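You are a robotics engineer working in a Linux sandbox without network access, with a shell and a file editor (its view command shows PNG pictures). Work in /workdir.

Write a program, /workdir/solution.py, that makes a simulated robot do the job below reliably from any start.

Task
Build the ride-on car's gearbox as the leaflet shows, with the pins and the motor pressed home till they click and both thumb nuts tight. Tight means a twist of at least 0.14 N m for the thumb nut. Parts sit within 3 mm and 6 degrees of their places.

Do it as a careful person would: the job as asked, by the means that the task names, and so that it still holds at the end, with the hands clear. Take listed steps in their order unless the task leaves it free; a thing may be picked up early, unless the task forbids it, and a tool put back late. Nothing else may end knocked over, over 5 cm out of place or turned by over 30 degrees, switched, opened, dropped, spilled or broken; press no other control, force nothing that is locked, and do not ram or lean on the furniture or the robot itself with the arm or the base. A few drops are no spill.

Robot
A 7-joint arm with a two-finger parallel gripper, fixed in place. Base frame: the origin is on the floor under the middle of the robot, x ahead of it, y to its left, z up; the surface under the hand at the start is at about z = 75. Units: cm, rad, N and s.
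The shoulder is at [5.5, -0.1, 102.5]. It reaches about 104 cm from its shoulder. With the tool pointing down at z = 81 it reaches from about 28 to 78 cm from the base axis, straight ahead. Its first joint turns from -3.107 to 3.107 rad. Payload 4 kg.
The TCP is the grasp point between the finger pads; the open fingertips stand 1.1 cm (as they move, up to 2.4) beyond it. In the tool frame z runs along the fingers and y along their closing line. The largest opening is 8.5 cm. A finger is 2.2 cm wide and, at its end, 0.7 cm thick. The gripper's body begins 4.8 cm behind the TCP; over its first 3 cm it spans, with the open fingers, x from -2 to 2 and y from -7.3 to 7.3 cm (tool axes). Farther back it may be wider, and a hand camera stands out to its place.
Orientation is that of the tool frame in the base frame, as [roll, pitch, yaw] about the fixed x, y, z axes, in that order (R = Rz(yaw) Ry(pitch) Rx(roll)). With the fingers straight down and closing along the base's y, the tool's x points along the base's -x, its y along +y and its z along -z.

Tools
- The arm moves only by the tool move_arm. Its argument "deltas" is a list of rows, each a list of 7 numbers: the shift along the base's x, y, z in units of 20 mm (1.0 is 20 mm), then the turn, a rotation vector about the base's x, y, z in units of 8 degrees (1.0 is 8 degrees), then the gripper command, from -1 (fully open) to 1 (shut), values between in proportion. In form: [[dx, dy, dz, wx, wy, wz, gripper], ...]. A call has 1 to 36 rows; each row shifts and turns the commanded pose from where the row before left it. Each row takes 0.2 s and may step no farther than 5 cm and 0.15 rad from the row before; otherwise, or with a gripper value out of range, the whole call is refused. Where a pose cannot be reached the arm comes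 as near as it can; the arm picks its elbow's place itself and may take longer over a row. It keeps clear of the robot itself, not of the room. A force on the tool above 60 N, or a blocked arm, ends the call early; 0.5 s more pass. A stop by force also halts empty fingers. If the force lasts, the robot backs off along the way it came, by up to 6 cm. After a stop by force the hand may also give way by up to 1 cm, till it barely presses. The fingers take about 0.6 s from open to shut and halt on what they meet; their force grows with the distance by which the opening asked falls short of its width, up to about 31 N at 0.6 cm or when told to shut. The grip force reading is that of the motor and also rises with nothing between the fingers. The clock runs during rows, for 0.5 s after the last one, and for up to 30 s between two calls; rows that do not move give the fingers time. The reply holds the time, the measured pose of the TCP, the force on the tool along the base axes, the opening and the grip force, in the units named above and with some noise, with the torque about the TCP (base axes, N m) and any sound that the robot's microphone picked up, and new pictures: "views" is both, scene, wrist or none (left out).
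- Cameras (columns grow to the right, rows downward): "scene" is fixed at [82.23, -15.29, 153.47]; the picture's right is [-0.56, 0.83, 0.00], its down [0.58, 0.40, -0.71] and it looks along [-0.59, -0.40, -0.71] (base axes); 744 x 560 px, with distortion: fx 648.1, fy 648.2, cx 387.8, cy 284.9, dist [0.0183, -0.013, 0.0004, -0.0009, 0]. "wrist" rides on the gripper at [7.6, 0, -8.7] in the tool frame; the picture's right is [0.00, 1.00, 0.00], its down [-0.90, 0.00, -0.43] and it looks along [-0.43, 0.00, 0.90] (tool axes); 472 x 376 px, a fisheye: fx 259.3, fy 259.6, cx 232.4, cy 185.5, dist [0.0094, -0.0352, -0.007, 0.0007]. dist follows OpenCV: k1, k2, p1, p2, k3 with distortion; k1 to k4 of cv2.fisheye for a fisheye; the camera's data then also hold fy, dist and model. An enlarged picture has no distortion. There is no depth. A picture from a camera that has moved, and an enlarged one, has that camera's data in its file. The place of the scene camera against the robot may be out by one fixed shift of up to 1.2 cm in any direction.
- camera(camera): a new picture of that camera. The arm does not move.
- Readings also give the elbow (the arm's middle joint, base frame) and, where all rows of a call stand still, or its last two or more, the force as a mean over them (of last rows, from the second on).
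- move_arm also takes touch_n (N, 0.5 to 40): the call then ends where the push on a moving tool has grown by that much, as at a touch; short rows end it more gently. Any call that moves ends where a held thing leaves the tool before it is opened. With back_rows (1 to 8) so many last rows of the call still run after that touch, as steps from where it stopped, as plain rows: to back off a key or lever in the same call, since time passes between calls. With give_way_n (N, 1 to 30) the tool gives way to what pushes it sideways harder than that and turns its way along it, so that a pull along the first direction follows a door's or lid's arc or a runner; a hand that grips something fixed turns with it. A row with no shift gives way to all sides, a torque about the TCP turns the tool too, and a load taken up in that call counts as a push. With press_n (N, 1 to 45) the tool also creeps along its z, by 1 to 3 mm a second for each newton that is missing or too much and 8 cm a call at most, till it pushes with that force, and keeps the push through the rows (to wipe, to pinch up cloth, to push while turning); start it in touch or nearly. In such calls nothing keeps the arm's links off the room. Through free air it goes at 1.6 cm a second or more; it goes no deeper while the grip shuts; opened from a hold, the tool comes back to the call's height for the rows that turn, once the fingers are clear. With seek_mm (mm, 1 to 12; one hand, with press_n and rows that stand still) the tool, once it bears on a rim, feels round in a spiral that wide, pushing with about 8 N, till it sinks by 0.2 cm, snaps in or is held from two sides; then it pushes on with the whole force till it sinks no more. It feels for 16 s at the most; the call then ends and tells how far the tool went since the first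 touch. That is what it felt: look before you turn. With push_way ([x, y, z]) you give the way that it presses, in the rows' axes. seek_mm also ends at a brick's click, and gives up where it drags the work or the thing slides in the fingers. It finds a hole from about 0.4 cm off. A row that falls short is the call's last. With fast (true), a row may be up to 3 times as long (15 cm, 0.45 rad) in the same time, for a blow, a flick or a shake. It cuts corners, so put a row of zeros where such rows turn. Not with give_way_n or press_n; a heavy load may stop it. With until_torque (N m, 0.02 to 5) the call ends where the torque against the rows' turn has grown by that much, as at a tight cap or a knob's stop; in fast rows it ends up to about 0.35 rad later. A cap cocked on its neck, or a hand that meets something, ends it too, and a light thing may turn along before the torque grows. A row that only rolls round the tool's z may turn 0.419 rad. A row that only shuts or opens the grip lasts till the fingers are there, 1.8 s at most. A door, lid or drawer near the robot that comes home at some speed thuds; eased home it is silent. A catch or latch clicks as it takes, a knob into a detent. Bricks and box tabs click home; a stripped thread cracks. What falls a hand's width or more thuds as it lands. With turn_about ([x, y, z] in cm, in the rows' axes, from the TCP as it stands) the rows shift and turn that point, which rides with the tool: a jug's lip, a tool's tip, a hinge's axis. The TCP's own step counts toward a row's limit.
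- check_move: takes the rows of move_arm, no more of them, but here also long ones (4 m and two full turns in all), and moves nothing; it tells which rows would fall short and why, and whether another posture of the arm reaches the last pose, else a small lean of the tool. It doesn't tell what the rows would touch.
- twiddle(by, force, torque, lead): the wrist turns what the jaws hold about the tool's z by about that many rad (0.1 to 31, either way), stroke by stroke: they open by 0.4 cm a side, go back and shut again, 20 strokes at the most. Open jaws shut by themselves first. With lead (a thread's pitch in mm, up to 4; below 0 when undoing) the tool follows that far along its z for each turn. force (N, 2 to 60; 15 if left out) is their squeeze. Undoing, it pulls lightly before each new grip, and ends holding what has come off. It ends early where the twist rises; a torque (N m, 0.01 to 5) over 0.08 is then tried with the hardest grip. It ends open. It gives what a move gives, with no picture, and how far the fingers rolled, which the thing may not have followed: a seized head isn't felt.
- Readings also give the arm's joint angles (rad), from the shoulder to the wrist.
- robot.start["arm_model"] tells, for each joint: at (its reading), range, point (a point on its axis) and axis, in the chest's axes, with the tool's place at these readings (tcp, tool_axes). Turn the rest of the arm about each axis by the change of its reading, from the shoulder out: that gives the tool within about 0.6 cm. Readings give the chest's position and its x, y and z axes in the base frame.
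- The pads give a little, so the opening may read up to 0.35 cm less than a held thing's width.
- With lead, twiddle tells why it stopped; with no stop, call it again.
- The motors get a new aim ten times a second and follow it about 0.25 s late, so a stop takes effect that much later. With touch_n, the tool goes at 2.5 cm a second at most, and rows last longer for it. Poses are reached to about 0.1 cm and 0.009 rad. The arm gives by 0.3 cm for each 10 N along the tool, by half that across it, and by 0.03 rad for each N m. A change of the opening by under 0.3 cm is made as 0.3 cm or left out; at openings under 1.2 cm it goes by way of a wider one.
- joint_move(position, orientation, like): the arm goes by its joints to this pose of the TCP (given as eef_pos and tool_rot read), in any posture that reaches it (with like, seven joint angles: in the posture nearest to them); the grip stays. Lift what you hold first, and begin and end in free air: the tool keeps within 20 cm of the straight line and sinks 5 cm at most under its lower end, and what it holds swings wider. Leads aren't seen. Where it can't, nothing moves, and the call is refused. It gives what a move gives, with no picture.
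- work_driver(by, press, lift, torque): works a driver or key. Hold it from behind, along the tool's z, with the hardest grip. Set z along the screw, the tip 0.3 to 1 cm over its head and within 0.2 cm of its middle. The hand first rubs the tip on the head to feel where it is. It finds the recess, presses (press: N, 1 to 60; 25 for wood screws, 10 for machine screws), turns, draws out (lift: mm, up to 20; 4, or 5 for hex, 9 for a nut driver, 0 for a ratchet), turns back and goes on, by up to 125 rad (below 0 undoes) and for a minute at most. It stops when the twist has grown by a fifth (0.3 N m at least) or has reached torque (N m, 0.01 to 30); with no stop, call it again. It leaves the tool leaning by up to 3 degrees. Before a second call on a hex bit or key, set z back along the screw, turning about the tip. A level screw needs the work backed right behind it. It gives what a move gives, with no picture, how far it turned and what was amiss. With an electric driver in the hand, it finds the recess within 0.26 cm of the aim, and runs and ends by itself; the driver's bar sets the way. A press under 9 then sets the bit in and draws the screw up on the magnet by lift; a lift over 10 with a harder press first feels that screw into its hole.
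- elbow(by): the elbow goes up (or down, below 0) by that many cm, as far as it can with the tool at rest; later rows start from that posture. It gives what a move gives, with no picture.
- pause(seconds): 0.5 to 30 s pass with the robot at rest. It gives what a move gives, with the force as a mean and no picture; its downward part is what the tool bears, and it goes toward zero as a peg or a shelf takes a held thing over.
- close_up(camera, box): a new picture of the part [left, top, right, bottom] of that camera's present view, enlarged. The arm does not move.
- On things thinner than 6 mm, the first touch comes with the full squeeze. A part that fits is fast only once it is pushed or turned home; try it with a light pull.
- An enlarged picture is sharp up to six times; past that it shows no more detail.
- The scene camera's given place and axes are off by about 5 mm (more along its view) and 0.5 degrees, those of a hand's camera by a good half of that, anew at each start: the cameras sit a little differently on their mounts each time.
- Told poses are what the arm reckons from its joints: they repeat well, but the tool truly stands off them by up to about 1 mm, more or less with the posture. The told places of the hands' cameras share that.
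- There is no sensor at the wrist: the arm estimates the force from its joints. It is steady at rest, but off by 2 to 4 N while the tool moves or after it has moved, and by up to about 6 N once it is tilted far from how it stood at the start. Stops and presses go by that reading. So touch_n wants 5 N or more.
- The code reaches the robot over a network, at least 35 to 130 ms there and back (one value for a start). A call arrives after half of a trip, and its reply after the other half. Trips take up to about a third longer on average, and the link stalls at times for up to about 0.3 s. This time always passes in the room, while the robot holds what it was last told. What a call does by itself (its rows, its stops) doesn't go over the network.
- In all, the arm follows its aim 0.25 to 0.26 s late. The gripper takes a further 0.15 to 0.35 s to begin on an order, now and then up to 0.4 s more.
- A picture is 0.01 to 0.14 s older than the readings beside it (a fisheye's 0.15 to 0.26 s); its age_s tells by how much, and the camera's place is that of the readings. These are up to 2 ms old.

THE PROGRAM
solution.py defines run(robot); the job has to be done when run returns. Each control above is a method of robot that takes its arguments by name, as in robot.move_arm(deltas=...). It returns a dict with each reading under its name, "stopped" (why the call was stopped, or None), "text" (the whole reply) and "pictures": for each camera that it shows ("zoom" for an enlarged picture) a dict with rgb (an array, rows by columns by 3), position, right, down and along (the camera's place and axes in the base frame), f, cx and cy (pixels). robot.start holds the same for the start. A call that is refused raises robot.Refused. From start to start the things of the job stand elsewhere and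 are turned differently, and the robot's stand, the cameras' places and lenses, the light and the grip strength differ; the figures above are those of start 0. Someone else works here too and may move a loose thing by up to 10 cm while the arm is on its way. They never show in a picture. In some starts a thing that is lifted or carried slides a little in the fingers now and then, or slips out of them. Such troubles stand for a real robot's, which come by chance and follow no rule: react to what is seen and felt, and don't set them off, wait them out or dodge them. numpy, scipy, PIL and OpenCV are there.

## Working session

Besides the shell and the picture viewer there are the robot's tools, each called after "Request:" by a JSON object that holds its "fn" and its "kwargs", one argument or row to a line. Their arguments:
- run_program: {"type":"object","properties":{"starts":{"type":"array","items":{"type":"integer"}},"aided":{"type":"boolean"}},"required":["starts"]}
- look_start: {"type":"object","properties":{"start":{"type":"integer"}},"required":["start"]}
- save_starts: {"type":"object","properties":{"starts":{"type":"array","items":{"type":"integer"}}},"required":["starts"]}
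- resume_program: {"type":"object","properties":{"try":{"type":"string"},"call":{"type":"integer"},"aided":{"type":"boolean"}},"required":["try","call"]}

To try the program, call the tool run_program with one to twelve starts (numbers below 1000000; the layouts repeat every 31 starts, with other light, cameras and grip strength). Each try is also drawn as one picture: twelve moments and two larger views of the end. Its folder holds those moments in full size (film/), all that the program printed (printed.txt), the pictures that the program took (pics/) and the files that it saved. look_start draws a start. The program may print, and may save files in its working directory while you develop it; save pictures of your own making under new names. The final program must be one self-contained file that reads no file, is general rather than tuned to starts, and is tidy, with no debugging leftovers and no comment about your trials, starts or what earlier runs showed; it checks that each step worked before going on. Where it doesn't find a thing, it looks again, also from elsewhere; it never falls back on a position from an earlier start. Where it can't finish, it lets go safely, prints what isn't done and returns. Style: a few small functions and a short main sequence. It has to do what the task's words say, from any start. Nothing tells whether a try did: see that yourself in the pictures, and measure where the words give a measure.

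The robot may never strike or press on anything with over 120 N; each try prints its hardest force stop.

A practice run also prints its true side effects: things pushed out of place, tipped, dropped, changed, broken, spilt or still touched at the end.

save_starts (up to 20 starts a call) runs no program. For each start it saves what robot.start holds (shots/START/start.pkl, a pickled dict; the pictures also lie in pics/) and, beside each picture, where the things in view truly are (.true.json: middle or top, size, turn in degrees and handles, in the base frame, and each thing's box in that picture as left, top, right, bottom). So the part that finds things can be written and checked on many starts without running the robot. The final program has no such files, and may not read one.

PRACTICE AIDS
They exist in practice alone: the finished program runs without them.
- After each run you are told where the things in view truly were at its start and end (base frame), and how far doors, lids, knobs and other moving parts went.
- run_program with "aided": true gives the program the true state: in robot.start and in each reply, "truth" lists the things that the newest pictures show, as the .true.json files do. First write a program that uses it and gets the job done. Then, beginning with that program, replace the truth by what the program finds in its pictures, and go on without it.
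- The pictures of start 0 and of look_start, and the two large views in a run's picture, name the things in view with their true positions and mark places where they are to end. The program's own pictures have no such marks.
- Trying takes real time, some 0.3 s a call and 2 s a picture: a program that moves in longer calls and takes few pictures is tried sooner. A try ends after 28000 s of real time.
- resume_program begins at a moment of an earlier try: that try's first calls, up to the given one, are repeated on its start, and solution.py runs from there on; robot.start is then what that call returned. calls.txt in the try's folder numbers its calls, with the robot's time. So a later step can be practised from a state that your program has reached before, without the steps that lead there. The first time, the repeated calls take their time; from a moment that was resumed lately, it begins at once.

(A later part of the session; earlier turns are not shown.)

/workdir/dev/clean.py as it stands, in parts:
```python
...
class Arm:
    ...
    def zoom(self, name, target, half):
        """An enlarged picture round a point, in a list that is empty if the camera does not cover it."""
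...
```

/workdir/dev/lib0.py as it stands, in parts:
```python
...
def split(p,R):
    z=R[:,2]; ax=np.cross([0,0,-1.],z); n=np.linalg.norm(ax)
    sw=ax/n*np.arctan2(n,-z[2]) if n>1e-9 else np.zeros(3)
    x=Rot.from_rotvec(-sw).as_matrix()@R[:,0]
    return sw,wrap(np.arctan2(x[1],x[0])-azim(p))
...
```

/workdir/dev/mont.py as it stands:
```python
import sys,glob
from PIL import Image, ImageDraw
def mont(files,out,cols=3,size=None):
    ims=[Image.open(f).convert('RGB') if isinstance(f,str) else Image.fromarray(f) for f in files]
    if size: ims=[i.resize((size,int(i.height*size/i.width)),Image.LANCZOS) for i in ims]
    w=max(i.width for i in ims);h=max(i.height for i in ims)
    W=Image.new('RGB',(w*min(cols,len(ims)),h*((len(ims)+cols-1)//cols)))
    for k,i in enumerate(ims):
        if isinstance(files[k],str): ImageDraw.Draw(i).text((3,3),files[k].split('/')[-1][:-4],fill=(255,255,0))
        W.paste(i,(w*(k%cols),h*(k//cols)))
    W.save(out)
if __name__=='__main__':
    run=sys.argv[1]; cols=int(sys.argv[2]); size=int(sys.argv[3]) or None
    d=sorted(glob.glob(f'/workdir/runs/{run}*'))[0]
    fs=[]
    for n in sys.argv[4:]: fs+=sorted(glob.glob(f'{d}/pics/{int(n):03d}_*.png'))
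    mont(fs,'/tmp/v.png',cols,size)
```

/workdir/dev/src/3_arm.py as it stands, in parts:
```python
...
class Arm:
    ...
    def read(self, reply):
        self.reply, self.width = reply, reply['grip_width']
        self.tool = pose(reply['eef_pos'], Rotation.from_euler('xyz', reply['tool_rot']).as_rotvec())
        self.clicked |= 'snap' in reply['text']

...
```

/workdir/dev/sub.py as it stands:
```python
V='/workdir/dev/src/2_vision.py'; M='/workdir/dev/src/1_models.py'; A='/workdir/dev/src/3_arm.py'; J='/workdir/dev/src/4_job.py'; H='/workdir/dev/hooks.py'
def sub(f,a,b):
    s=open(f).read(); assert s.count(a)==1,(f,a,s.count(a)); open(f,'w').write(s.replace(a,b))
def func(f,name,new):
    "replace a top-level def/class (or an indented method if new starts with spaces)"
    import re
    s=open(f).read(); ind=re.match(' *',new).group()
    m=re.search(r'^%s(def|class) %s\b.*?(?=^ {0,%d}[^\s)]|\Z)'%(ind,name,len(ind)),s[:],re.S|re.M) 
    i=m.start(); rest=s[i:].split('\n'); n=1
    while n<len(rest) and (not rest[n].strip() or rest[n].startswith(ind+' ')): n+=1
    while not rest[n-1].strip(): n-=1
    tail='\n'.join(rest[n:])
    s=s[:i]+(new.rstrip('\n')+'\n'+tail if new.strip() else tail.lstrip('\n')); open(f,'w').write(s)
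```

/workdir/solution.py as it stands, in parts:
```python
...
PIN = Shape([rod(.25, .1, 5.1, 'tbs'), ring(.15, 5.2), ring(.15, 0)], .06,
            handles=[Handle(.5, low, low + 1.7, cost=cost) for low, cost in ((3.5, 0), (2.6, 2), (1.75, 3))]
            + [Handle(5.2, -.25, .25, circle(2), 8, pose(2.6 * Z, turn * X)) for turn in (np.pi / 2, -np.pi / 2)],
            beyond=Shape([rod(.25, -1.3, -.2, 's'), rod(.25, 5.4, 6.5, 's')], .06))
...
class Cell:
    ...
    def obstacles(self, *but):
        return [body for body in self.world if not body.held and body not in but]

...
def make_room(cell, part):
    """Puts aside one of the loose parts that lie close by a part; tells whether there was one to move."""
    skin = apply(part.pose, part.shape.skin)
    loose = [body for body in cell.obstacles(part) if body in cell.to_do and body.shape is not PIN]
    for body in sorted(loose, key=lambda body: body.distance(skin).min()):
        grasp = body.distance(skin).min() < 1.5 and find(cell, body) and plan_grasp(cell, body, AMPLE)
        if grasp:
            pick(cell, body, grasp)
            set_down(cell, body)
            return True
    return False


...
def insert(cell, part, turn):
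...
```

```bash
cd /workdir; python3 - <<'E'
import sys; sys.path.insert(0,'/workdir/dev')
from sub import *
sub(J,"""    loose = [body for body in cell.obstacles(part) if body in cell.to_do and body.shape is not PIN]
""","""    loose = [body for body in cell.obstacles(part)
             if body in cell.to_do and body.shape is not PIN and body.seat.base in cell.world]
""")
E
python3 dev/build.py final; python3 - <<'E'
import ast,re,builtins,collections
src=open('/workdir/solution.py').read(); t=ast.parse(src)
words=collections.Counter(re.findall(r'[A-Za-z_]\w*',src))
defs=set()
for n in ast.walk(t):
    if isinstance(n,(ast.FunctionDef,ast.ClassDef)): defs.add(n.name)
    if isinstance(n,ast.Name) and isinstance(n.ctx,ast.Store): defs.add(n.id)
    if isinstance(n,ast.Attribute) and isinstance(n.ctx,ast.Store): defs.add(n.attr)
    if isinstance(n,ast.arg): defs.add(n.arg)
    if isinstance(n,ast.alias): defs.add((n.asname or n.name).split('.')[0])
    if isinstance(n,ast.ExceptHandler) and n.name: defs.add(n.name)
print('once:',[d for d in defs if words[d]==1])
print('undefined:',{n.id for n in ast.walk(t) if isinstance(n,ast.Name) and n.id not in defs and not hasattr(builtins,n.id)})
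print(len(src.split('\n')),max(map(len,src.split('\n'))))
E
grep -n -i "#.*\(trial\|start\|earlier\|run \)\|open(\|truth\|pickle" solution.py; sed -n 1,30p solution.py; cat dev/src/3_arm.py
```

```text
once: ['run']
undefined: set()
1628 116
857:# A part starts to go in with its origin at the mouth, a point of the base. It is measured at
"""Builds the ride-on car's gearbox: four pins, four gears, cover, two thumb nuts, motor.

Each thing is modelled as a few rounded prisms. That one model gives the edges to match in
the pictures, tells what hides what, and keeps the hand clear of it.
Units are cm, rad and N. Poses are 4x4 matrices, in the base frame unless said otherwise.
"""
from collections import namedtuple
from contextlib import suppress
from functools import lru_cache

import cv2
import numpy as np
from numpy.lib.stride_tricks import sliding_window_view
from numpy.linalg import inv, norm
from scipy.spatial.transform import Rotation


class Setback(Exception):
    """A step did not work out, and may be tried again."""


class Impasse(Exception):
    """The job cannot go on."""


# ---------------------------------------------------------------- poses

X, Y, Z = np.eye(3)


# ---------------------------------------------------------------- the arm

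SHOULDER = np.array([6, 0, 102.5])
UPPER_ARM, FOREARM, HAND = 42.08, 31.44, 30.95
LENS = np.array([7.63, 0, -8.68])
LENS_POSE = pose(LENS) @ about(Y, -.4448) @ about(Z, np.pi / 2)
SAFE_Z = BOARD_Z + 8.4      # above the studs and all that stands on the board
GIVE = .06                  # cm for each N with which the tool bears down
ROOM = 3.0                  # a gap this wide counts as free


def wrist_of(tools):
    return point(tools, (0, 0, -HAND)) - SHOULDER


def heading_of(vectors):
    return np.arctan2(vectors[..., 1], vectors[..., 0])


def strain(tools):
    """How awkward tool poses are for the arm with its elbow up; infinite out of reach."""
    wrist = wrist_of(tools)
    span = norm(wrist, axis=-1)
    cosine = (span ** 2 + FOREARM ** 2 - UPPER_ARM ** 2) / (2 * span * FOREARM)
    slope = np.arccos(wrist[..., 2] / span) + np.arccos(np.clip(cosine, -1, 1))
    hand = inv(about(Z, heading_of(wrist)) @ about(Y, slope)) @ tools
    roll = np.arctan(hand[..., 1, 2] / (hand[..., 0, 2] + 1e-9))
    hand = about(Z, -roll) @ hand
    bend = np.arctan2(hand[..., 0, 2], hand[..., 2, 2])
    twist = heading_of(-(about(Y, -bend) @ hand)[..., 0])
    reached = ((span > 26.3) & (span < 71.7) & (abs(bend) < 1.9) & (abs(twist) < 2.7)
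               & (norm((tools[..., :3, 3] - SHOULDER)[..., :2], axis=-1) > 20))
    cost = .05 * twist ** 4 / 4 + .4 * roll ** 2 + 2 * np.maximum(.35 - bend, 0) + .2 * np.maximum(span - 68, 0)
    return np.where(reached, cost, np.inf)


def posture(tool):
    """A tool pose as position, lean, and twist against the arm's heading."""
    lean = swing(-Z, tool[:3, 2])
    twist = heading_of((pose(turn=-lean) @ tool)[:, 0]) - heading_of(wrist_of(tool))
    return np.r_[tool[:3, 3], lean, (twist + np.pi) % (2 * np.pi) - np.pi]


def tools_at(postures):
    """The tool poses of postures, drawn in or pushed out to where the arm reaches."""
    tools = pose(postures[:, :3], postures[:, 3:6]) @ DOWN
    wrist = wrist_of(tools)
    flat, rise = norm(wrist[:, :2], axis=1), wrist[:, 2]
    wanted = np.clip(flat, np.sqrt(np.maximum(26 ** 2 - rise ** 2, 225)), np.sqrt(72 ** 2 - rise ** 2))
    tools[:, :2, 3] += wrist[:, :2] * (wanted / flat - 1)[:, None]
    return tools @ about(Z, -heading_of(wrist) - postures[:, 6])


def eased(change, step):
    """Fractions of a move that starts and ends gently, in rows of about step at the most."""
    rows = int(1.5 * max(norm(change[:3]) / step, norm(change[3:]) / .13)) + 1
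    return (1 - np.cos(np.linspace(0, np.pi, rows + 1)[1:, None])) / 2


def leg(start, end):
    return start + eased(end - start, 3.5) * (end - start)


def clearance(points, tools, bodies):
    """For each tool pose, the least gap between points that ride with it and the bodies."""
    if len(tools) > 40:
        return np.concatenate([clearance(points, half, bodies) for half in np.array_split(tools, 2)])
    cloud = apply(tools, points)
    gaps = np.full(cloud.shape[:-1], ROOM)
    for body in bodies:
        near = norm(cloud - body.centre, axis=-1) < body.shape.radius + ROOM
        gaps[near] = np.minimum(gaps[near], body.distance(cloud[near]))
    return gaps.min(-1)


def crowding(gaps, least=.1):
    return np.where(gaps > least, .3 / np.maximum(gaps, least) - .3 / ROOM, np.inf)


class Arm:
    """The robot, with the pose that it was last told, what it holds and its cameras."""

    def __init__(self, robot):
        self.robot, self.lenses = robot, robot.start['pictures']
        self.cameras = {'wrist': Camera(), 'scene': Camera()}
        self.load, self.opening, self.clicked = None, 8.5, False
        self.read(robot.start)
        self.aim = self.tool

    def read(self, reply):
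        self.reply, self.width = reply, reply['grip_width']
        self.tool = pose(reply['eef_pos'], Rotation.from_euler('xyz', reply['tool_rot']).as_rotvec())
        self.clicked |= 'snap' in reply['text']

    @property
    def lag(self):
        """How far the tool stands above where it was told to go."""
        return self.tool[2, 3] - self.aim[2, 3]

    @property
    def bearing(self):
        """The force with which the tool bears down, by how much the arm gives."""
        return self.lag / GIVE

    def call(self, control, **arguments):
        """Uses a control that moves the arm by itself; tells why it stopped."""
        self.read(getattr(self.robot, control)(**arguments))
        self.aim = self.tool
        return self.reply['stopped'] or ''

    def follow(self, path, hold=1, **options):
        """Goes through tool poses; tells whether a touch ended the move early."""
        steps, last = [], self.aim
        for target in list(path) + [path[-1]] * hold:
            change, last = difference(last, target), target
            count = int(max(norm(change[:3]) / 4.8, norm(change[3:]) / .145)) + 1
            steps += [change / count] * count
        for first in range(0, len(steps), 36):
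            rows = [[*(step[:3] / 2), *np.degrees(step[3:] / 8), 1 - self.opening / 4.25]
                    for step in steps[first:first + 36]]
            self.read(self.robot.move_arm(deltas=np.array(rows).tolist(), **options))
            if self.reply['stopped']:
                break
        stopped = self.reply['stopped'] or ''
        self.aim = self.tool if stopped else last
        if self.load and (self.width < .2 or 'left the tool' in stopped):
            self.let_go(fall=self.load.where(self.tool)[2, 3] - BOARD_Z)
            raise Setback('it slipped out of the fingers')
        if stopped and 'as much as was ask' not in stopped:
            raise Setback(stopped)
        return bool(stopped)

    def glide(self, target, step=1.0, **options):
        """Goes straight to a pose."""
        change = difference(self.aim, target)
        return self.follow([nudged(self.aim, part * change) for part in eased(change, step)], **options)

    def grip(self, opening):
        self.opening = min(opening, 8.5)
        self.follow([self.aim], hold=2)

    def let_go(self, fall=0):
        self.load.pose, self.load.held, self.load = raised(self.load.where(self.tool), -fall), False, None

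    def outline(self):
        """Points on the hand and on what it holds, in the tool frame."""
        points = hand_shape(round(min(max(self.width, self.opening), 8.5), 1)).skin
        return np.r_[points, apply(self.load.pose, self.load.shape.skin)] if self.load else points

    def travel(self, target, obstacles):
        """Goes to a pose: straight if it is close by, else up, over the things on the board and down."""
        if norm(difference(self.aim, target) * [1, 1, 0, 8, 8, 8]) < 1:
            self.glide(target)
        else:
            if self.reply['joint angles'][5] < 0:
                self.unwind()
            self.follow([*self.route(target, obstacles), target])
        miss = norm(difference(self.tool, target) * np.repeat([1, 15], 3))
        if miss > .17:
            self.aim = self.tool
            if miss > 1.2:
                raise Setback('the arm did not get there')
            self.glide(target)

    def route(self, target, obstacles):
        start, end, points = posture(self.aim), posture(target), self.outline()
        start[6] += 2 * np.pi * round((self.reply['joint angles'][6] - start[6]) / (2 * np.pi))
        routes = []
        for extra, power in ((0, 1), (0, 3), (0, .4), (8, 1), (8, 3), (8, .4), (18, 1)):
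            parts = np.r_[[[0]], eased(end - start, 3.5)]
            over = start + (end - start) * parts ** np.repeat([1, power], [3, 4])
            lowest = apply(tools_at(over), points)[..., 2].min(1)
            over[:, 2] += np.maximum(SAFE_Z + extra - lowest, 0)
            routes.append((clearance(points, tools_at(over), obstacles).min(), over))
            if routes[-1][0] > 1:
                break
        over = max(routes, key=lambda route: route[0])[1]
        return tools_at(np.r_[leg(start, over[0]), over[1:], leg(over[-1], end)])

    def unwind(self):
        """Takes the usual posture high over the bench, to undo a wrist that is bent backward."""
        heading = float(heading_of(self.tool[:3, 3] - SHOULDER))
        self.glide(raised(self.aim, 110 - self.aim[2, 3]), step=3)
        self.aim = self.tool
        with suppress(self.robot.Refused):
            self.call('joint_move', position=(SHOULDER + point(about(Z, heading), (42, 0, 8))).tolist(),
                      orientation=[np.pi, 0, heading], like=[heading, .3, 0, 1.4, 0, 1.4, 0])

    def settle(self, target, local):
        """Goes to a pose, and repeats small moves till a point of the tool frame is right over its place."""
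        wanted = point(target, local)
        for attempt in range(6):
            self.glide(target, step=.4, hold=0)
            miss = (wanted - point(self.tool, local)) * [1, 1, 0]
            if norm(miss) < .03 + .005 * attempt:
                break
            target = pose(.7 * miss) @ target
        self.aim = raised(self.aim, self.lag)

    def eye(self, name, tool):
        """The true pose of a camera."""
        lens = self.lenses[name]
        axes = Rotation.from_matrix(np.c_[lens['right'], lens['down'], lens['along']]).as_rotvec()
        return (tool @ LENS_POSE if name == 'wrist' else pose(lens['position'], axes)) @ self.cameras[name].pose

    def zoom(self, name, target, half):
        """An enlarged picture round a point, in a list that is empty if the camera does not cover it."""
        lens, local = self.lenses[name], point(inv(self.eye(name, self.tool)), target)
        off_axis = np.arctan2(norm(local[:2]), local[2])
        spread = off_axis if name == 'wrist' else np.tan(min(off_axis, 1.5))
        pixel = [lens['cx'], lens['cy']] + lens['f'] * spread * local[:2] / (norm(local[:2]) + 1e-9)
        size, half = lens['rgb'].shape[1::-1], max(20, lens['f'] * np.arctan(half / norm(local)))
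        low, high = np.clip(pixel - half, 0, size), np.clip(pixel + half, 0, size)
        if (high - low).min() < 25:
            return []
        picture = self.robot.close_up(camera=name, box=np.r_[low, high].astype(int).tolist())['pictures']['zoom']
        return [View(picture, self.cameras[name], self.tool, self.width)]
```

```bash
cd /workdir; cp -r dev/src dev/src_033; cp solution.py dev/final_033.py; tail -12 solution.py
```

```text
def run(robot):
    cell = Cell(robot)
    try:
        prepare(cell)
        while cell.to_do:
            install(cell, cell.to_do[0])
            cell.to_do.pop(0)
    except (Impasse, Setback, robot.Refused) as trouble:
        print(f'Stopped: {trouble}. Not done:', ', '.join(part.name for part in cell.to_do))
    clear_hand(cell)
```

Request:
{"fn": "run_program", "kwargs": {
  "starts": [114,115,116,117,118,119,120,121,122,123,124,125]
}}

```text
start 114: the program ran to its end; ended at 1389 s after 547 calls; force stops 0; side effects: none; picture: runs/033_start114/film.png
truly, at the start (base frame, cm): output gear middle [49.1, -52.3, 77.4], turned -152.0 degrees; blue gear middle [44.2, -38.8, 77.7], turned -52.0 degrees; orange gear middle [26.0, -45.2, 76.4], turned 42.0 degrees; green gear middle [55.5, -43.3, 77.6], turned 151.0 degrees; gearbox cover middle [83.3, -16.9, 79.0], turned -81.0 degrees; steel pin middle [72.5, -4.3, 79.0], turned -135.0 degrees; steel pin middle [70.1, -6.7, 79.0], turned -135.0 degrees; steel pin middle [67.7, -9.1, 79.0], turned -135.0 degrees; steel pin middle [65.3, -11.5, 79.0], turned -135.0 degrees; thumb nut middle [50.9, -24.3, 77.0], turned -49.0 degrees; thumb nut middle [46.7, -19.2, 77.0], turned 53.0 degrees; drive motor middle [35.7, -28.8, 78.3], turned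 149.0 degrees
truly, at the end (base frame, cm): gearbox cover middle [58.3, -27.3, 81.0], turned -135.0 degrees; thumb nut middle [57.2, -24.0, 82.9], turned -59.0 degrees; thumb nut middle [58.8, -31.2, 82.9], turned -19.0 degrees; drive motor middle [53.6, -32.1, 83.8], turned 134.0 degrees; gearbox case middle [58.2, -27.3, 79.9], turned -135.0 degrees; gearbox job board middle [58.3, -27.2, 77.1], turned -135.0 degrees; toy gearbox leaflet middle [65.7, -58.7, 88.3], turned -135.0 degrees; test button middle [82.7, -37.5, 77.0], slid to -0.0 (shut 0.0, open 0.3); tester spring middle [86.4, -37.5, 77.5], slid to -0.0 (shut 0.0, open 0.3); battery tester middle [85.6, -40.3, 76.5], turned -135.0 degrees; tester needle middle [87.7, -41.2, 76.9], turned to 0.0 degrees (shut 0.0, open 85.0)
truly, parts that move: test button slides from 0 (shut) to 3 (open) mm: -0 at the start, -0 to -0 on the way, -0 at the end; tester spring slides from 0 (shut) to 3 (open) mm: -0 at the start, -0 to -0 on the way, -0 at the end; tester needle turns from 0 (shut) to 85 (open) degrees: 0 at the start, 0 to 0 on the way, 0 at the end

start 115: the program ran to its end; ended at 1379 s after 524 calls; force stops 0; side effects: none; picture: runs/033_start115/film.png
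truly, at the start (base frame, cm): output gear middle [34.5, -43.8, 77.4], turned 125.0 degrees; blue gear middle [11.2, -36.3, 76.4], turned 170.0 degrees; orange gear middle [56.6, -20.8, 77.7], turned 48.0 degrees; green gear middle [25.3, -41.7, 77.6], turned 96.0 degrees; gearbox cover middle [66.2, -7.3, 78.8], turned 45.0 degrees; steel pin middle [58.3, 2.8, 79.0], turned -135.0 degrees; steel pin middle [55.9, 0.4, 79.0], turned -135.0 degrees; steel pin middle [53.5, -2.0, 79.0], turned -135.0 degrees; steel pin middle [51.1, -4.4, 79.0], turned -135.0 degrees; thumb nut middle [61.6, 12.2, 75.6], turned 61.0 degrees; thumb nut middle [38.8, -9.8, 77.0], turned 177.0 degrees; drive motor middle [27.1, -32.9, 79.7], turned -78.0 degrees; gearbox case middle [44.1, -20.2, 79.9], turned -135.0 degrees; gearbox job board middle [44.2, -20.1, 77.1], turned -135.0 degrees
truly, at the end (base frame, cm): green gear middle [41.4, -23.6, 80.7], turned -158.0 degrees; gearbox cover middle [44.2, -20.2, 81.0], turned -135.0 degrees; thumb nut middle [43.1, -16.9, 82.9], turned -26.0 degrees; thumb nut middle [44.6, -24.1, 82.9], turned 148.0 degrees; drive motor middle [39.4, -24.9, 83.8], turned -47.0 degrees; gearbox case middle [44.1, -20.2, 79.9], turned -135.0 degrees; gearbox job board middle [44.2, -20.1, 77.1], turned -135.0 degrees; toy gearbox leaflet middle [50.2, -51.6, 88.3], turned -134.0 degrees; test button middle [68.6, -30.4, 77.0], slid to -0.0 (shut 0.0, open 0.3); tester spring middle [72.2, -30.4, 77.5], slid to -0.0 (shut 0.0, open 0.3); battery tester middle [71.4, -33.2, 76.5], turned -135.0 degrees; tester needle middle [73.6, -34.1, 76.9], turned to 0.0 degrees (shut 0.0, open 85.0)
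truly, parts that move: test button slides from 0 (shut) to 3 (open) mm: -0 at the start, -0 to -0 on the way, -0 at the end; tester spring slides from 0 (shut) to 3 (open) mm: -0 at the start, -0 to -0 on the way, -0 at the end; tester needle turns from 0 (shut) to 85 (open) degrees: 0 at the start, 0 to 0 on the way, 0 at the end
orange gear: it is no longer there

start 116: the program ran to its end; ended at 1361 s after 500 calls; force stops 0; side effects: none; picture: runs/033_start116/film.png
truly, at the start (base frame, cm): output gear middle [38.2, -44.0, 77.4], turned -66.0 degrees; blue gear middle [61.2, -17.1, 77.7], turned 134.0 degrees; orange gear middle [30.7, -56.9, 76.4], turned -144.0 degrees; green gear middle [21.7, -43.5, 77.6], turned 136.0 degrees; gearbox cover middle [74.3, -12.8, 78.8], turned 131.0 degrees; steel pin middle [65.4, -4.3, 79.0], turned -135.0 degrees; steel pin middle [63.0, -6.7, 79.0], turned -135.0 degrees; steel pin middle [60.6, -9.1, 79.0], turned -135.0 degrees; steel pin middle [58.2, -11.5, 79.0], turned -135.0 degrees; thumb nut middle [59.5, -36.4, 77.0], turned -71.0 degrees; thumb nut middle [70.8, 1.9, 75.6], turned -46.0 degrees; drive motor middle [51.4, -44.9, 79.7], turned -14.0 degrees
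truly, at the end (base frame, cm): gearbox cover middle [51.2, -27.3, 81.0], turned -135.0 degrees; thumb nut middle [51.7, -31.2, 82.9], turned -168.0 degrees; thumb nut middle [50.1, -24.0, 82.9], turned 169.0 degrees; drive motor middle [46.5, -32.1, 83.8], turned 14.0 degrees; gearbox case middle [51.2, -27.3, 79.9], turned -135.0 degrees; gearbox job board middle [51.3, -27.2, 77.1], turned -135.0 degrees; toy gearbox leaflet middle [58.7, -58.7, 88.3], turned -135.0 degrees; test button middle [75.7, -37.5, 77.0], slid to -0.0 (shut 0.0, open 0.3); tester spring middle [79.3, -37.5, 77.5], slid to -0.0 (shut 0.0, open 0.3); battery tester middle [78.5, -40.3, 76.5], turned -135.0 degrees; tester needle middle [80.6, -41.2, 76.9], turned to 0.0 degrees (shut 0.0, open 85.0)
truly, parts that move: test button slides from 0 (shut) to 3 (open) mm: -0 at the start, -0 to -0 on the way, -0 at the end; tester spring slides from 0 (shut) to 3 (open) mm: -0 at the start, -0 to -0 on the way, -0 at the end; tester needle turns from 0 (shut) to 85 (open) degrees: 0 at the start, 0 to 0 on the way, 0 at the end

start 117: the program ran to its end; ended at 28 s after 10 calls; force stops 0; side effects: none; picture: runs/033_start117/film.png
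truly, at the start (base frame, cm): output gear middle [49.6, 6.2, 77.4], turned 16.0 degrees; blue gear middle [67.6, 6.8, 76.4], turned -29.0 degrees; orange gear middle [55.5, 19.7, 77.7], turned 27.0 degrees; green gear middle [60.6, 27.5, 77.6], turned 179.0 degrees; gearbox cover middle [34.1, 48.7, 78.8], turned 59.0 degrees; steel pin middle [18.5, 44.2, 79.0], turned -45.0 degrees; steel pin middle [20.9, 41.8, 79.0], turned -45.0 degrees; steel pin middle [23.3, 39.4, 79.0], turned -45.0 degrees; steel pin middle [25.7, 37.0, 79.0], turned -45.0 degrees; thumb nut middle [29.7, 58.4, 77.0], turned 151.0 degrees; thumb nut middle [33.2, 20.3, 77.0], turned -105.0 degrees; drive motor middle [71.7, 19.1, 79.7], turned 87.0 degrees; gearbox case middle [41.4, 30.0, 79.9], turned -45.0 degrees; gearbox job board middle [41.4, 30.1, 77.1], turned -45.0 degrees
truly, at the end (base frame, cm): output gear middle [49.6, 6.2, 77.4], turned 16.0 degrees; blue gear middle [67.6, 6.8, 76.4], turned -29.0 degrees; orange gear middle [55.5, 19.7, 77.7], turned 27.0 degrees; green gear middle [60.6, 27.5, 77.6], turned 179.0 degrees; gearbox cover middle [34.1, 48.7, 78.8], turned 59.0 degrees; steel pin middle [18.5, 44.2, 79.0], turned -45.0 degrees; steel pin middle [20.9, 41.8, 79.0], turned -45.0 degrees; steel pin middle [23.3, 39.4, 79.0], turned -45.0 degrees; steel pin middle [25.7, 37.0, 79.0], turned -45.0 degrees; thumb nut middle [29.7, 58.4, 77.0], turned 151.0 degrees; thumb nut middle [33.2, 20.3, 77.0], turned -105.0 degrees; drive motor middle [71.7, 19.1, 79.7], turned 87.0 degrees; gearbox case middle [41.4, 30.0, 79.9], turned -45.0 degrees; gearbox job board middle [41.4, 30.1, 77.1], turned -45.0 degrees; test button middle [51.6, 54.4, 77.0], slid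 to -0.0 (shut 0.0, open 0.3); toy gearbox leaflet middle [74.0, 38.5, 88.3], turned -44.0 degrees
truly, parts that move: test button slides from 0 (shut) to 3 (open) mm: -0 at the start, -0 to -0 on the way, -0 at the end
Stopped: the arm did not get there. Not done: pin 1, pin 2, pin 3, pin 4, output gear, blue gear, orange gear, green gear, cover, thumb nut 1, thumb nut 2, motor

start 118: the program ran to its end; ended at 1542 s after 551 calls; force stops 0; side effects: none; picture: runs/033_start118/film.png
truly, at the start (base frame, cm): output gear middle [-1.9, -53.5, 77.1], turned 106.0 degrees; blue gear middle [-1.0, -30.0, 76.4], turned -99.0 degrees; orange gear middle [18.1, -56.6, 77.7], turned 73.0 degrees; green gear middle [8.2, -58.5, 77.6], turned 175.0 degrees; gearbox cover middle [54.1, -57.2, 79.0], turned 157.0 degrees; steel pin middle [58.2, -39.3, 79.0], turned 180.0 degrees; steel pin middle [54.8, -39.3, 79.0], turned 180.0 degrees; steel pin middle [51.4, -39.3, 79.0], turned 180.0 degrees; steel pin middle [48.0, -39.3, 79.0], turned 180.0 degrees; thumb nut middle [51.4, -42.9, 77.0], turned 85.0 degrees; thumb nut middle [55.1, -44.3, 77.0], turned 8.0 degrees; drive motor middle [31.7, -62.3, 77.6], turned 40.0 degrees; gearbox case middle [31.9, -45.5, 79.9], turned 180.0 degrees; gearbox job board middle [32.0, -45.5, 77.1], turned 180.0 degrees
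truly, at the end (base frame, cm): green gear middle [27.5, -46.0, 80.7], turned -94.0 degrees; gearbox cover middle [31.9, -45.5, 81.0], turned -180.0 degrees; thumb nut middle [29.5, -48.6, 82.9], turned 53.0 degrees; thumb nut middle [33.4, -42.4, 82.9], turned -46.0 degrees; drive motor middle [25.2, -45.6, 83.8], turned -31.0 degrees; gearbox case middle [31.8, -45.5, 79.9], turned -180.0 degrees; gearbox job board middle [32.0, -45.5, 77.1], turned 180.0 degrees; toy gearbox leaflet middle [14.9, -73.3, 88.3], turned 179.0 degrees; test button middle [42.0, -70.0, 77.0], slid to -0.0 (shut 0.0, open 0.3); battery tester middle [42.0, -74.0, 76.5], turned 180.0 degrees; screwdriver middle [56.3, -64.3, 75.8], turned -160.0 degrees
truly, parts that move: test button slides from 0 (shut) to 3 (open) mm: -0 at the start, -0 to -0 on the way, -0 at the end; tester spring slides from 0 (shut) to 3 (open) mm: -0 at the start, -0 to -0 on the way, -0 at the end; charger switch slides from 0 (shut) to 14 (open) mm: 0 at the start, 0 to 0 on the way, 0 at the end
output gear: it is no longer there

start 119: the program ran to its end; ended at 1434 s after 583 calls; force stops 0; side effects: none; picture: runs/033_start119/film.png
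truly, at the start (base frame, cm): output gear middle [20.2, -41.1, 77.3], turned 43.0 degrees; blue gear middle [26.7, -68.1, 77.7], turned -51.0 degrees; orange gear middle [-4.9, -56.1, 77.7], turned 82.0 degrees; green gear middle [4.5, -55.0, 77.6], turned -49.0 degrees; gearbox cover middle [48.3, -65.7, 78.8], turned 59.0 degrees; steel pin middle [53.2, -49.3, 79.0], turned 180.0 degrees; steel pin middle [49.8, -49.3, 79.0], turned 180.0 degrees; steel pin middle [46.4, -49.3, 79.0], turned 180.0 degrees; steel pin middle [43.0, -49.3, 79.0], turned 180.0 degrees; thumb nut middle [58.4, -51.3, 77.0], turned -165.0 degrees; thumb nut middle [59.8, -43.9, 77.0], turned 92.0 degrees; drive motor middle [40.7, -40.7, 78.3], turned -35.0 degrees
truly, at the end (base frame, cm): gearbox cover middle [26.9, -55.6, 81.0], turned 180.0 degrees; thumb nut middle [28.4, -52.4, 82.9], turned 130.0 degrees; thumb nut middle [24.5, -58.6, 82.9], turned 27.0 degrees; drive motor middle [20.2, -55.6, 83.8], turned -79.0 degrees; gearbox case middle [26.8, -55.5, 79.9], turned -180.0 degrees; gearbox job board middle [27.0, -55.5, 77.1], turned 180.0 degrees; toy gearbox leaflet middle [10.2, -84.1, 88.3], turned 179.0 degrees; test button middle [37.0, -80.0, 77.0], slid to -0.0 (shut 0.0, open 0.3); tester spring middle [39.5, -82.6, 77.5], slid to -0.0 (shut 0.0, open 0.3); battery tester middle [37.0, -84.0, 76.5], turned 180.0 degrees; tester needle middle [37.8, -86.2, 76.9], turned to 0.0 degrees (shut 0.0, open 85.0)
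truly, parts that move: test button slides from 0 (shut) to 3 (open) mm: -0 at the start, -0 to -0 on the way, -0 at the end; tester spring slides from 0 (shut) to 3 (open) mm: -0 at the start, -0 to -0 on the way, -0 at the end; tester needle turns from 0 (shut) to 85 (open) degrees: 0 at the start, 0 to 0 on the way, 0 at the end
cover: it slipped out of the fingers

start 120: the program ran to its end; ended at 2575 s after 461 calls; force stops 0; side effects: none; picture: runs/033_start120/film.png
truly, at the start (base frame, cm): output gear middle [38.8, -46.8, 77.4], turned 143.0 degrees; blue gear middle [54.6, -44.7, 77.7], turned -146.0 degrees; orange gear middle [49.9, -18.6, 77.7], turned -103.0 degrees; green gear middle [44.3, -23.5, 77.6], turned 50.0 degrees; gearbox cover middle [78.6, -15.5, 78.8], turned -118.0 degrees; steel pin middle [72.5, -4.3, 79.0], turned -135.0 degrees; steel pin middle [70.1, -6.7, 79.0], turned -135.0 degrees; steel pin middle [67.7, -9.1, 79.0], turned -135.0 degrees; steel pin middle [65.3, -11.5, 79.0], turned -135.0 degrees; thumb nut middle [68.3, -1.5, 77.0], turned 66.0 degrees; thumb nut middle [77.9, 1.9, 75.6], turned 82.0 degrees; drive motor middle [45.0, -58.5, 79.7], turned 103.0 degrees
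truly, at the end (base frame, cm): output gear middle [38.8, -46.8, 77.4], turned 143.0 degrees; blue gear middle [54.6, -44.7, 77.7], turned -146.0 degrees; orange gear middle [49.9, -18.6, 77.7], turned -103.0 degrees; green gear middle [44.3, -23.5, 77.6], turned 50.0 degrees; gearbox cover middle [76.8, -14.6, 78.8], turned -118.0 degrees; steel pin middle [72.5, -4.3, 79.0], turned -135.0 degrees; steel pin middle [70.1, -6.7, 79.0], turned -135.0 degrees; steel pin middle [64.6, -15.9, 79.0], turned -169.0 degrees; steel pin middle [61.5, -24.0, 79.3], turned 168.0 degrees; thumb nut middle [68.3, -1.5, 77.0], turned 66.0 degrees; thumb nut middle [77.9, 1.9, 75.6], turned 82.0 degrees; drive motor middle [45.0, -58.5, 79.7], turned 103.0 degrees; screwdriver middle [91.5, -24.9, 75.8], turned -114.0 degrees; test button middle [82.7, -37.5, 77.0], slid to -0.0 (shut 0.0, open 0.3); charger switch middle [102.1, -32.2, 77.9], slid to 0.0 (shut 0.0, open 1.4); battery tester middle [85.6, -40.3, 76.5], turned -135.0 degrees
truly, parts that move: test button slides from 0 (shut) to 3 (open) mm: -0 at the start, -0 to -0 on the way, -0 at the end; tester spring slides from 0 (shut) to 3 (open) mm: -0 at the start, -0 to -0 on the way, -0 at the end; charger switch slides from 0 (shut) to 14 (open) mm: 0 at the start, 0 to 0 on the way, 0 at the end
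pin 2: it slipped out of the fingers
pin 2: the fingers met something
pin 2: it is no longer there
pin 2: the fingers met something
pin 2: the fingers met something
pin 2: the arm did not get there
pin 2: the fingers met something
pin 2: the fingers met something
pin 2: the fingers met something
pin 2: the arm did not get there
Stopped: the pin 2 is not in place. Not done: pin 2, pin 3, pin 4, output gear, blue gear, orange gear, green gear, cover, thumb nut 1, thumb nut 2, motor

start 121: the program ran to its end; ended at 1370 s after 548 calls; force stops 0; side effects: none; picture: runs/033_start121/film.png
truly, at the start (base frame, cm): output gear middle [2.3, -65.9, 77.4], turned 157.0 degrees; blue gear middle [31.6, -42.2, 77.7], turned -98.0 degrees; orange gear middle [14.5, -46.6, 77.7], turned 17.0 degrees; green gear middle [7.2, -41.7, 77.6], turned 143.0 degrees; gearbox cover middle [48.4, -67.3, 79.0], turned 161.0 degrees; steel pin middle [48.2, -49.3, 79.0], turned 180.0 degrees; steel pin middle [44.8, -49.3, 79.0], turned 180.0 degrees; steel pin middle [41.4, -49.3, 79.0], turned 180.0 degrees; steel pin middle [38.0, -49.3, 79.0], turned 180.0 degrees; thumb nut middle [33.9, -61.9, 77.0], turned 101.0 degrees; thumb nut middle [18.2, -64.3, 77.0], turned -160.0 degrees; drive motor middle [36.2, -55.2, 79.7], turned 8.0 degrees; gearbox case middle [21.9, -55.5, 79.9], turned -180.0 degrees; gearbox job board middle [22.0, -55.5, 77.1], turned -180.0 degrees
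truly, at the end (base frame, cm): gearbox cover middle [21.9, -55.5, 81.0], turned -180.0 degrees; thumb nut middle [19.5, -58.6, 82.9], turned 56.0 degrees; thumb nut middle [23.5, -52.4, 82.9], turned -178.0 degrees; drive motor middle [15.2, -55.6, 83.8], turned -20.0 degrees; gearbox case middle [21.9, -55.5, 79.9], turned -180.0 degrees; gearbox job board middle [22.0, -55.5, 77.1], turned 180.0 degrees; toy gearbox leaflet middle [4.7, -82.1, 88.3], turned -179.0 degrees; test button middle [32.0, -80.0, 77.0], slid to -0.0 (shut 0.0, open 0.3); tester spring middle [34.5, -82.6, 77.5], slid to -0.0 (shut 0.0, open 0.3); battery tester middle [32.0, -84.0, 76.5], turned 180.0 degrees; tester needle middle [32.9, -86.2, 76.9], turned to 0.0 degrees (shut 0.0, open 85.0)
truly, parts that move: test button slides from 0 (shut) to 3 (open) mm: -0 at the start, -0 to -0 on the way, -0 at the end; tester spring slides from 0 (shut) to 3 (open) mm: -0 at the start, -0 to -0 on the way, -0 at the end; charger switch slides from 0 (shut) to 14 (open) mm: 0 at the start, 0 to 0 on the way, 0 at the end; tester needle turns from 0 (shut) to 85 (open) degrees: 0 at the start, 0 to 0 on the way, 0 at the end

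start 122: the program ran to its end; ended at 1397 s after 534 calls; force stops 0; side effects: none; picture: runs/033_start122/film.png
truly, at the start (base frame, cm): output gear middle [39.9, -53.5, 77.4], turned 59.0 degrees; blue gear middle [33.7, -30.4, 77.7], turned 143.0 degrees; orange gear middle [45.0, -18.4, 77.7], turned 134.0 degrees; green gear middle [58.7, -38.6, 77.6], turned 164.0 degrees; gearbox cover middle [79.2, -16.4, 79.0], turned 89.0 degrees; steel pin middle [65.4, -4.3, 79.0], turned -135.0 degrees; steel pin middle [63.0, -6.7, 79.0], turned -135.0 degrees; steel pin middle [60.6, -9.1, 79.0], turned -135.0 degrees; steel pin middle [58.2, -11.5, 79.0], turned -135.0 degrees; thumb nut middle [61.8, -18.8, 77.0], turned 39.0 degrees; thumb nut middle [62.4, 0.3, 77.0], turned 95.0 degrees; drive motor middle [28.4, -44.7, 79.7], turned -91.0 degrees
truly, at the end (base frame, cm): green gear middle [48.5, -30.7, 80.7], turned -136.0 degrees; gearbox cover middle [51.2, -27.3, 81.0], turned -135.0 degrees; thumb nut middle [50.1, -24.0, 82.9], turned -35.0 degrees; thumb nut middle [51.7, -31.2, 82.9], turned 77.0 degrees; drive motor middle [46.5, -32.1, 83.8], turned -77.0 degrees; gearbox case middle [51.2, -27.3, 79.9], turned -135.0 degrees; gearbox job board middle [51.3, -27.2, 77.1], turned -135.0 degrees; toy gearbox leaflet middle [58.7, -58.7, 88.3], turned -135.0 degrees; test button middle [75.7, -37.5, 77.0], slid to -0.0 (shut 0.0, open 0.3); tester spring middle [79.3, -37.5, 77.5], slid to -0.0 (shut 0.0, open 0.3); battery tester middle [78.5, -40.3, 76.5], turned -135.0 degrees; tester needle middle [80.6, -41.2, 76.9], turned to 0.0 degrees (shut 0.0, open 85.0)
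truly, parts that move: test button slides from 0 (shut) to 3 (open) mm: -0 at the start, -0 to -0 on the way, -0 at the end; tester spring slides from 0 (shut) to 3 (open) mm: -0 at the start, -0 to -0 on the way, -0 at the end; charger switch slides from 0 (shut) to 14 (open) mm: 0 at the start, 0 to 0 on the way, 0 at the end; tester needle turns from 0 (shut) to 85 (open) degrees: 0 at the start, 0 to 0 on the way, 0 at the end
output gear: it slipped out of the fingers

start 123: the program ran to its end; ended at 965 s after 249 calls; force stops 0; side effects: none; picture: runs/033_start123/film.png
truly, at the start (base frame, cm): output gear middle [33.9, -38.5, 76.8], turned -153.0 degrees; blue gear middle [45.0, -24.1, 77.7], turned 173.0 degrees; orange gear middle [22.3, -23.3, 77.7], turned 8.0 degrees; green gear middle [30.7, -14.7, 77.6], turned -106.0 degrees; gearbox cover middle [83.2, -0.7, 79.0], turned 26.0 degrees; steel pin middle [68.9, 13.4, 79.0], turned -135.0 degrees; steel pin middle [66.5, 11.0, 79.0], turned -135.0 degrees; steel pin middle [64.1, 8.6, 79.0], turned -135.0 degrees; steel pin middle [61.7, 6.2, 79.0], turned -135.0 degrees; thumb nut middle [58.5, 5.1, 77.0], turned 12.0 degrees; thumb nut middle [56.9, 14.4, 75.6], turned -127.0 degrees; drive motor middle [48.4, -34.0, 79.7], turned -147.0 degrees; gearbox case middle [54.7, -9.6, 79.9], turned -135.0 degrees; gearbox job board middle [54.8, -9.5, 77.1], turned -135.0 degrees; toy gearbox leaflet middle [60.8, -42.0, 88.3], turned -134.0 degrees
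truly, at the end (base frame, cm): output gear middle [33.9, -38.5, 76.8], turned -153.0 degrees; blue gear middle [45.0, -24.1, 77.7], turned 173.0 degrees; orange gear middle [22.3, -23.3, 77.7], turned 8.0 degrees; green gear middle [30.7, -14.7, 77.6], turned -106.0 degrees; gearbox cover middle [83.2, -0.7, 79.0], turned 26.0 degrees; steel pin middle [68.9, 13.4, 79.0], turned -135.0 degrees; steel pin middle [54.1, -13.7, 76.9], turned -24.0 degrees; steel pin middle [56.0, -9.8, 79.3], turned 106.0 degrees; steel pin middle [58.0, -6.3, 79.3], turned 175.0 degrees; thumb nut middle [58.5, 5.1, 77.0], turned 12.0 degrees; thumb nut middle [56.9, 14.4, 75.6], turned -127.0 degrees; drive motor middle [48.4, -34.0, 79.7], turned -147.0 degrees; gearbox case middle [54.7, -9.6, 79.9], turned -135.0 degrees; gearbox job board middle [54.8, -9.5, 77.1], turned -135.0 degrees; toy gearbox leaflet middle [60.8, -42.0, 88.3], turned -134.0 degrees; test button middle [79.2, -19.8, 77.0], slid to -0.0 (shut 0.0, open 0.3)
truly, parts that move: test button slides from 0 (shut) to 3 (open) mm: -0 at the start, -0 to -0 on the way, -0 at the end
pin 3: it slipped out of the fingers
pin 3: it does not stand in its seat
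pin 3: the hand cannot get at it
pin 3: the hand cannot get at it
pin 3: the hand cannot get at it
pin 3: the hand cannot get at it
pin 3: the hand cannot get at it
pin 3: the hand cannot get at it
pin 3: the hand cannot get at it
pin 3: the hand cannot get at it
Stopped: the pin 3 is not in place. Not done: pin 3, pin 4, output gear, blue gear, orange gear, green gear, cover, thumb nut 1, thumb nut 2, motor

start 124: the program ran to its end; ended at 1412 s after 530 calls; force stops 0; side effects: none; picture: runs/033_start124/film.png
truly, at the start (base frame, cm): output gear middle [3.8, -67.6, 77.4], turned 161.0 degrees; blue gear middle [-2.8, -44.1, 76.5], turned 141.0 degrees; orange gear middle [13.7, -45.1, 77.7], turned 161.0 degrees; green gear middle [13.9, -55.6, 77.6], turned -42.0 degrees; gearbox cover middle [60.7, -61.4, 78.8], turned 93.0 degrees; steel pin middle [58.2, -49.3, 79.0], turned 180.0 degrees; steel pin middle [54.8, -49.3, 79.0], turned 180.0 degrees; steel pin middle [51.4, -49.3, 79.0], turned 180.0 degrees; steel pin middle [48.0, -49.3, 79.0], turned 180.0 degrees; thumb nut middle [30.7, -46.4, 77.0], turned -28.0 degrees; thumb nut middle [46.2, -41.7, 77.0], turned -146.0 degrees; drive motor middle [51.0, -66.9, 79.7], turned 54.0 degrees; gearbox case middle [31.9, -55.5, 79.9], turned 180.0 degrees; gearbox job board middle [32.0, -55.5, 77.1], turned 180.0 degrees
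truly, at the end (base frame, cm): gearbox cover middle [31.9, -55.5, 81.0], turned -180.0 degrees; thumb nut middle [29.5, -58.6, 82.9], turned -59.0 degrees; thumb nut middle [33.4, -52.4, 82.9], turned 140.0 degrees; drive motor middle [25.2, -55.6, 83.8], turned 27.0 degrees; gearbox case middle [31.9, -55.5, 79.9], turned -180.0 degrees; gearbox job board middle [32.0, -55.5, 77.1], turned 180.0 degrees; toy gearbox leaflet middle [15.2, -83.2, 88.3], turned -180.0 degrees; test button middle [42.0, -80.0, 77.0], slid to -0.0 (shut 0.0, open 0.3); tester spring middle [44.5, -82.6, 77.5], slid to -0.0 (shut 0.0, open 0.3); battery tester middle [42.0, -84.0, 76.5], turned 180.0 degrees; tester needle middle [42.8, -86.2, 76.9], turned to 0.0 degrees (shut 0.0, open 85.0)
truly, parts that move: test button slides from 0 (shut) to 3 (open) mm: -0 at the start, -0 to -0 on the way, -0 at the end; charger switch slides from 0 (shut) to 14 (open) mm: 0 at the start, 0 to 0 on the way, 0 at the end; tester spring slides from 0 (shut) to 3 (open) mm: -0 at the start, -0 to -0 on the way, -0 at the end; tester needle turns from 0 (shut) to 85 (open) degrees: 0 at the start, 0 to 0 on the way, 0 at the end

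start 125: the program ran to its end; ended at 1396 s after 516 calls; force stops 0; side effects: none; picture: runs/033_start125/film.png
truly, at the start (base frame, cm): output gear middle [26.9, -32.9, 77.4], turned -111.0 degrees; blue gear middle [33.2, -16.6, 77.7], turned -9.0 degrees; orange gear middle [38.8, -27.6, 77.7], turned -50.0 degrees; green gear middle [56.4, -24.5, 77.6], turned 106.0 degrees; gearbox cover middle [73.3, -8.2, 79.0], turned -88.0 degrees; steel pin middle [61.9, 6.3, 79.0], turned -135.0 degrees; steel pin middle [59.5, 3.9, 79.0], turned -135.0 degrees; steel pin middle [57.1, 1.5, 79.0], turned -135.0 degrees; steel pin middle [54.7, -0.9, 79.0], turned -135.0 degrees; thumb nut middle [40.0, -4.8, 77.0], turned 176.0 degrees; thumb nut middle [60.5, 12.1, 77.0], turned 173.0 degrees; drive motor middle [59.5, -2.2, 79.7], turned 24.0 degrees; gearbox case middle [47.7, -16.7, 79.9], turned -135.0 degrees; gearbox job board middle [47.7, -16.6, 77.1], turned -135.0 degrees
truly, at the end (base frame, cm): gearbox cover middle [47.7, -16.7, 81.0], turned -135.0 degrees; thumb nut middle [48.2, -20.6, 82.9], turned 109.0 degrees; thumb nut middle [46.6, -13.4, 82.9], turned 137.0 degrees; drive motor middle [43.0, -21.4, 83.8], turned -32.0 degrees; gearbox case middle [47.6, -16.7, 79.9], turned -135.0 degrees; gearbox job board middle [47.7, -16.6, 77.1], turned -135.0 degrees; toy gearbox leaflet middle [50.2, -50.5, 88.3], turned -136.0 degrees; test button middle [72.1, -26.9, 77.0], slid to -0.0 (shut 0.0, open 0.3); tester spring middle [75.8, -26.9, 77.5], slid to -0.0 (shut 0.0, open 0.3); battery tester middle [75.0, -29.7, 76.5], turned -135.0 degrees
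truly, parts that move: test button slides from 0 (shut) to 3 (open) mm: -0 at the start, -0 to -0 on the way, -0 at the end; tester spring slides from 0 (shut) to 3 (open) mm: -0 at the start, -0 to -0 on the way, -0 at the end; charger switch slides from 0 (shut) to 14 (open) mm: 0 at the start, 0 to 0 on the way, 0 at the end
```

```bash
cd /workdir/runs; ls 033_start117 033_start117/pics; cat 033_start117/calls.txt | cut -c1-400; ls 033_start120/pics | wc -l; ls 033_start120/pics | tail -4; tail -5 033_start120/calls.txt | cut -c1-300
```

```text
033_start117:
calls.txt
film
film.png
pics
printed.txt
solution.py

033_start117/pics:
000_scene.json
000_scene.png
000_wrist.json
000_wrist.png
002_zoom.json
002_zoom.png
006_zoom.json
006_zoom.png
1 2.4 s elbow
2 2.5 s close_up
3 13.5 s move_arm
4 15.1 s move_arm
5 15.2 s close_up
6 22.5 s move_arm
7 23.3 s move_arm
8 24.4 s move_arm
9 25.4 s move_arm
10 27.6 s move_arm
384
494_zoom.json
494_zoom.png
496_zoom.json
496_zoom.png
457 2570.5 s move_arm
458 2571.2 s move_arm
459 2572.8 s move_arm
460 2573.8 s move_arm
461 2574.8 s move_arm
```

View /workdir/runs/033_start117/film.png

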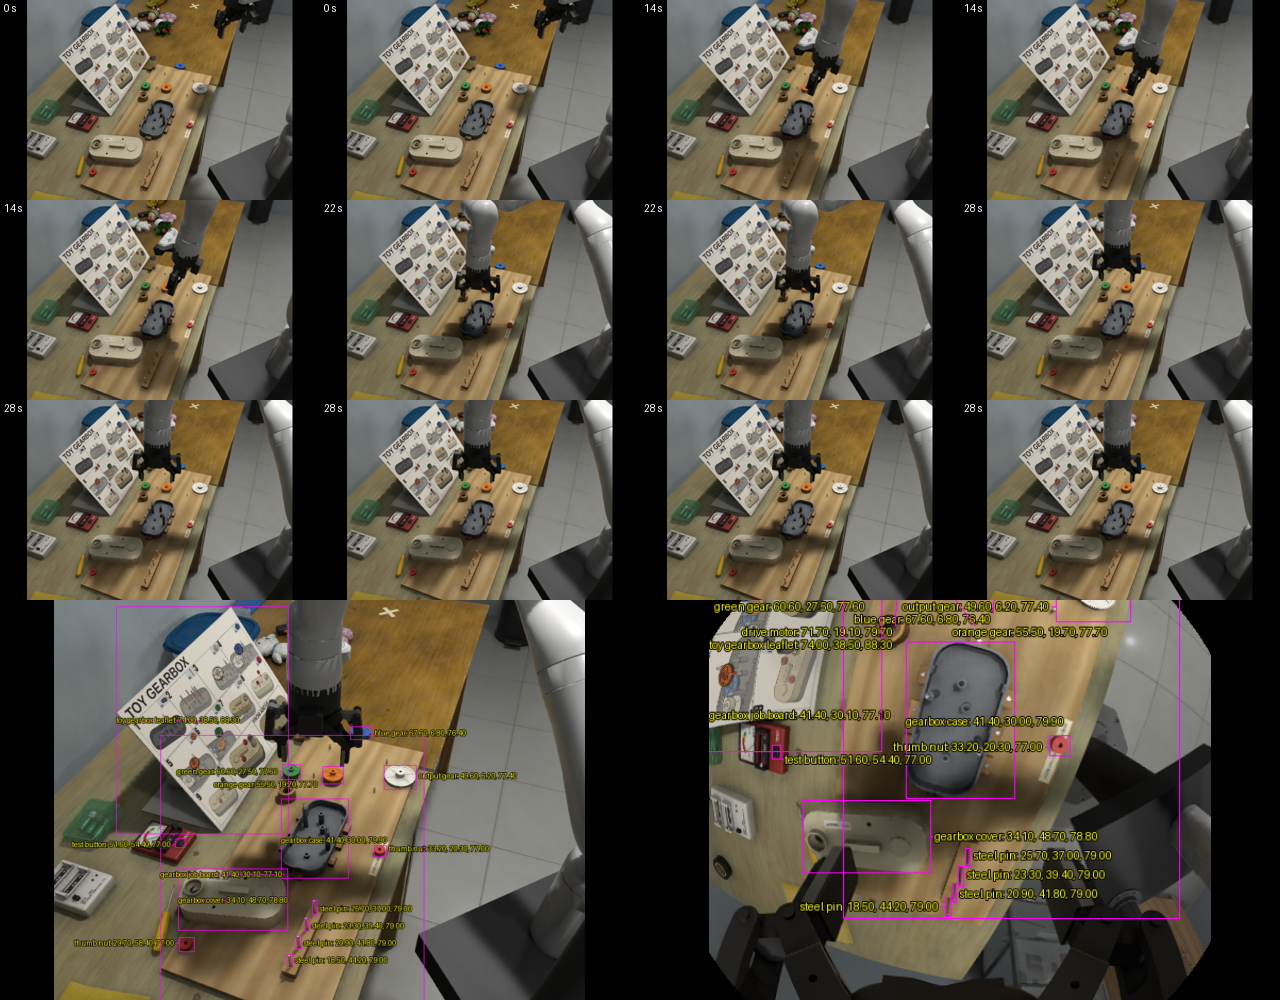

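```bash
cd /workdir; cat > solution.py <<'E'
def run(robot):
    print(robot.start['text'][:900])
    raise SystemError('probe')
E
cd runs; for d in 033_start*; do echo $d $(stat -c %y $d/pics/000_scene.png | cut -c12-19) $(stat -c %y $d/film.png | cut -c12-19); done; cd ../dev; python3 - <<'E'
import glob,cv2
from mont import mont
ims=[]
for r,idx in (('120',[-1,-2,-3,-4]),('123',[-1,-2,-3,-4])):
    f=sorted(glob.glob(f'/workdir/runs/033_start{r}/pics/*zoom.png'))
    ims+=[cv2.resize(cv2.imread(f[i])[...,::-1],(472,376)) for i in idx]
mont(ims,'/tmp/v.png',4,None)
E
```

```text
033_start114 00:00:00 00:00:00
033_start115 00:00:00 00:00:00
033_start116 00:00:00 00:00:00
033_start117 00:00:00 00:00:00
033_start118 00:00:00 00:00:00
033_start119 00:00:00 00:00:00
033_start120 00:00:00 00:00:00
033_start121 00:00:00 00:00:00
033_start122 00:00:00 00:00:00
033_start123 00:00:00 00:00:00
033_start124 00:00:00 00:00:00
033_start125 00:00:00 00:00:00
```

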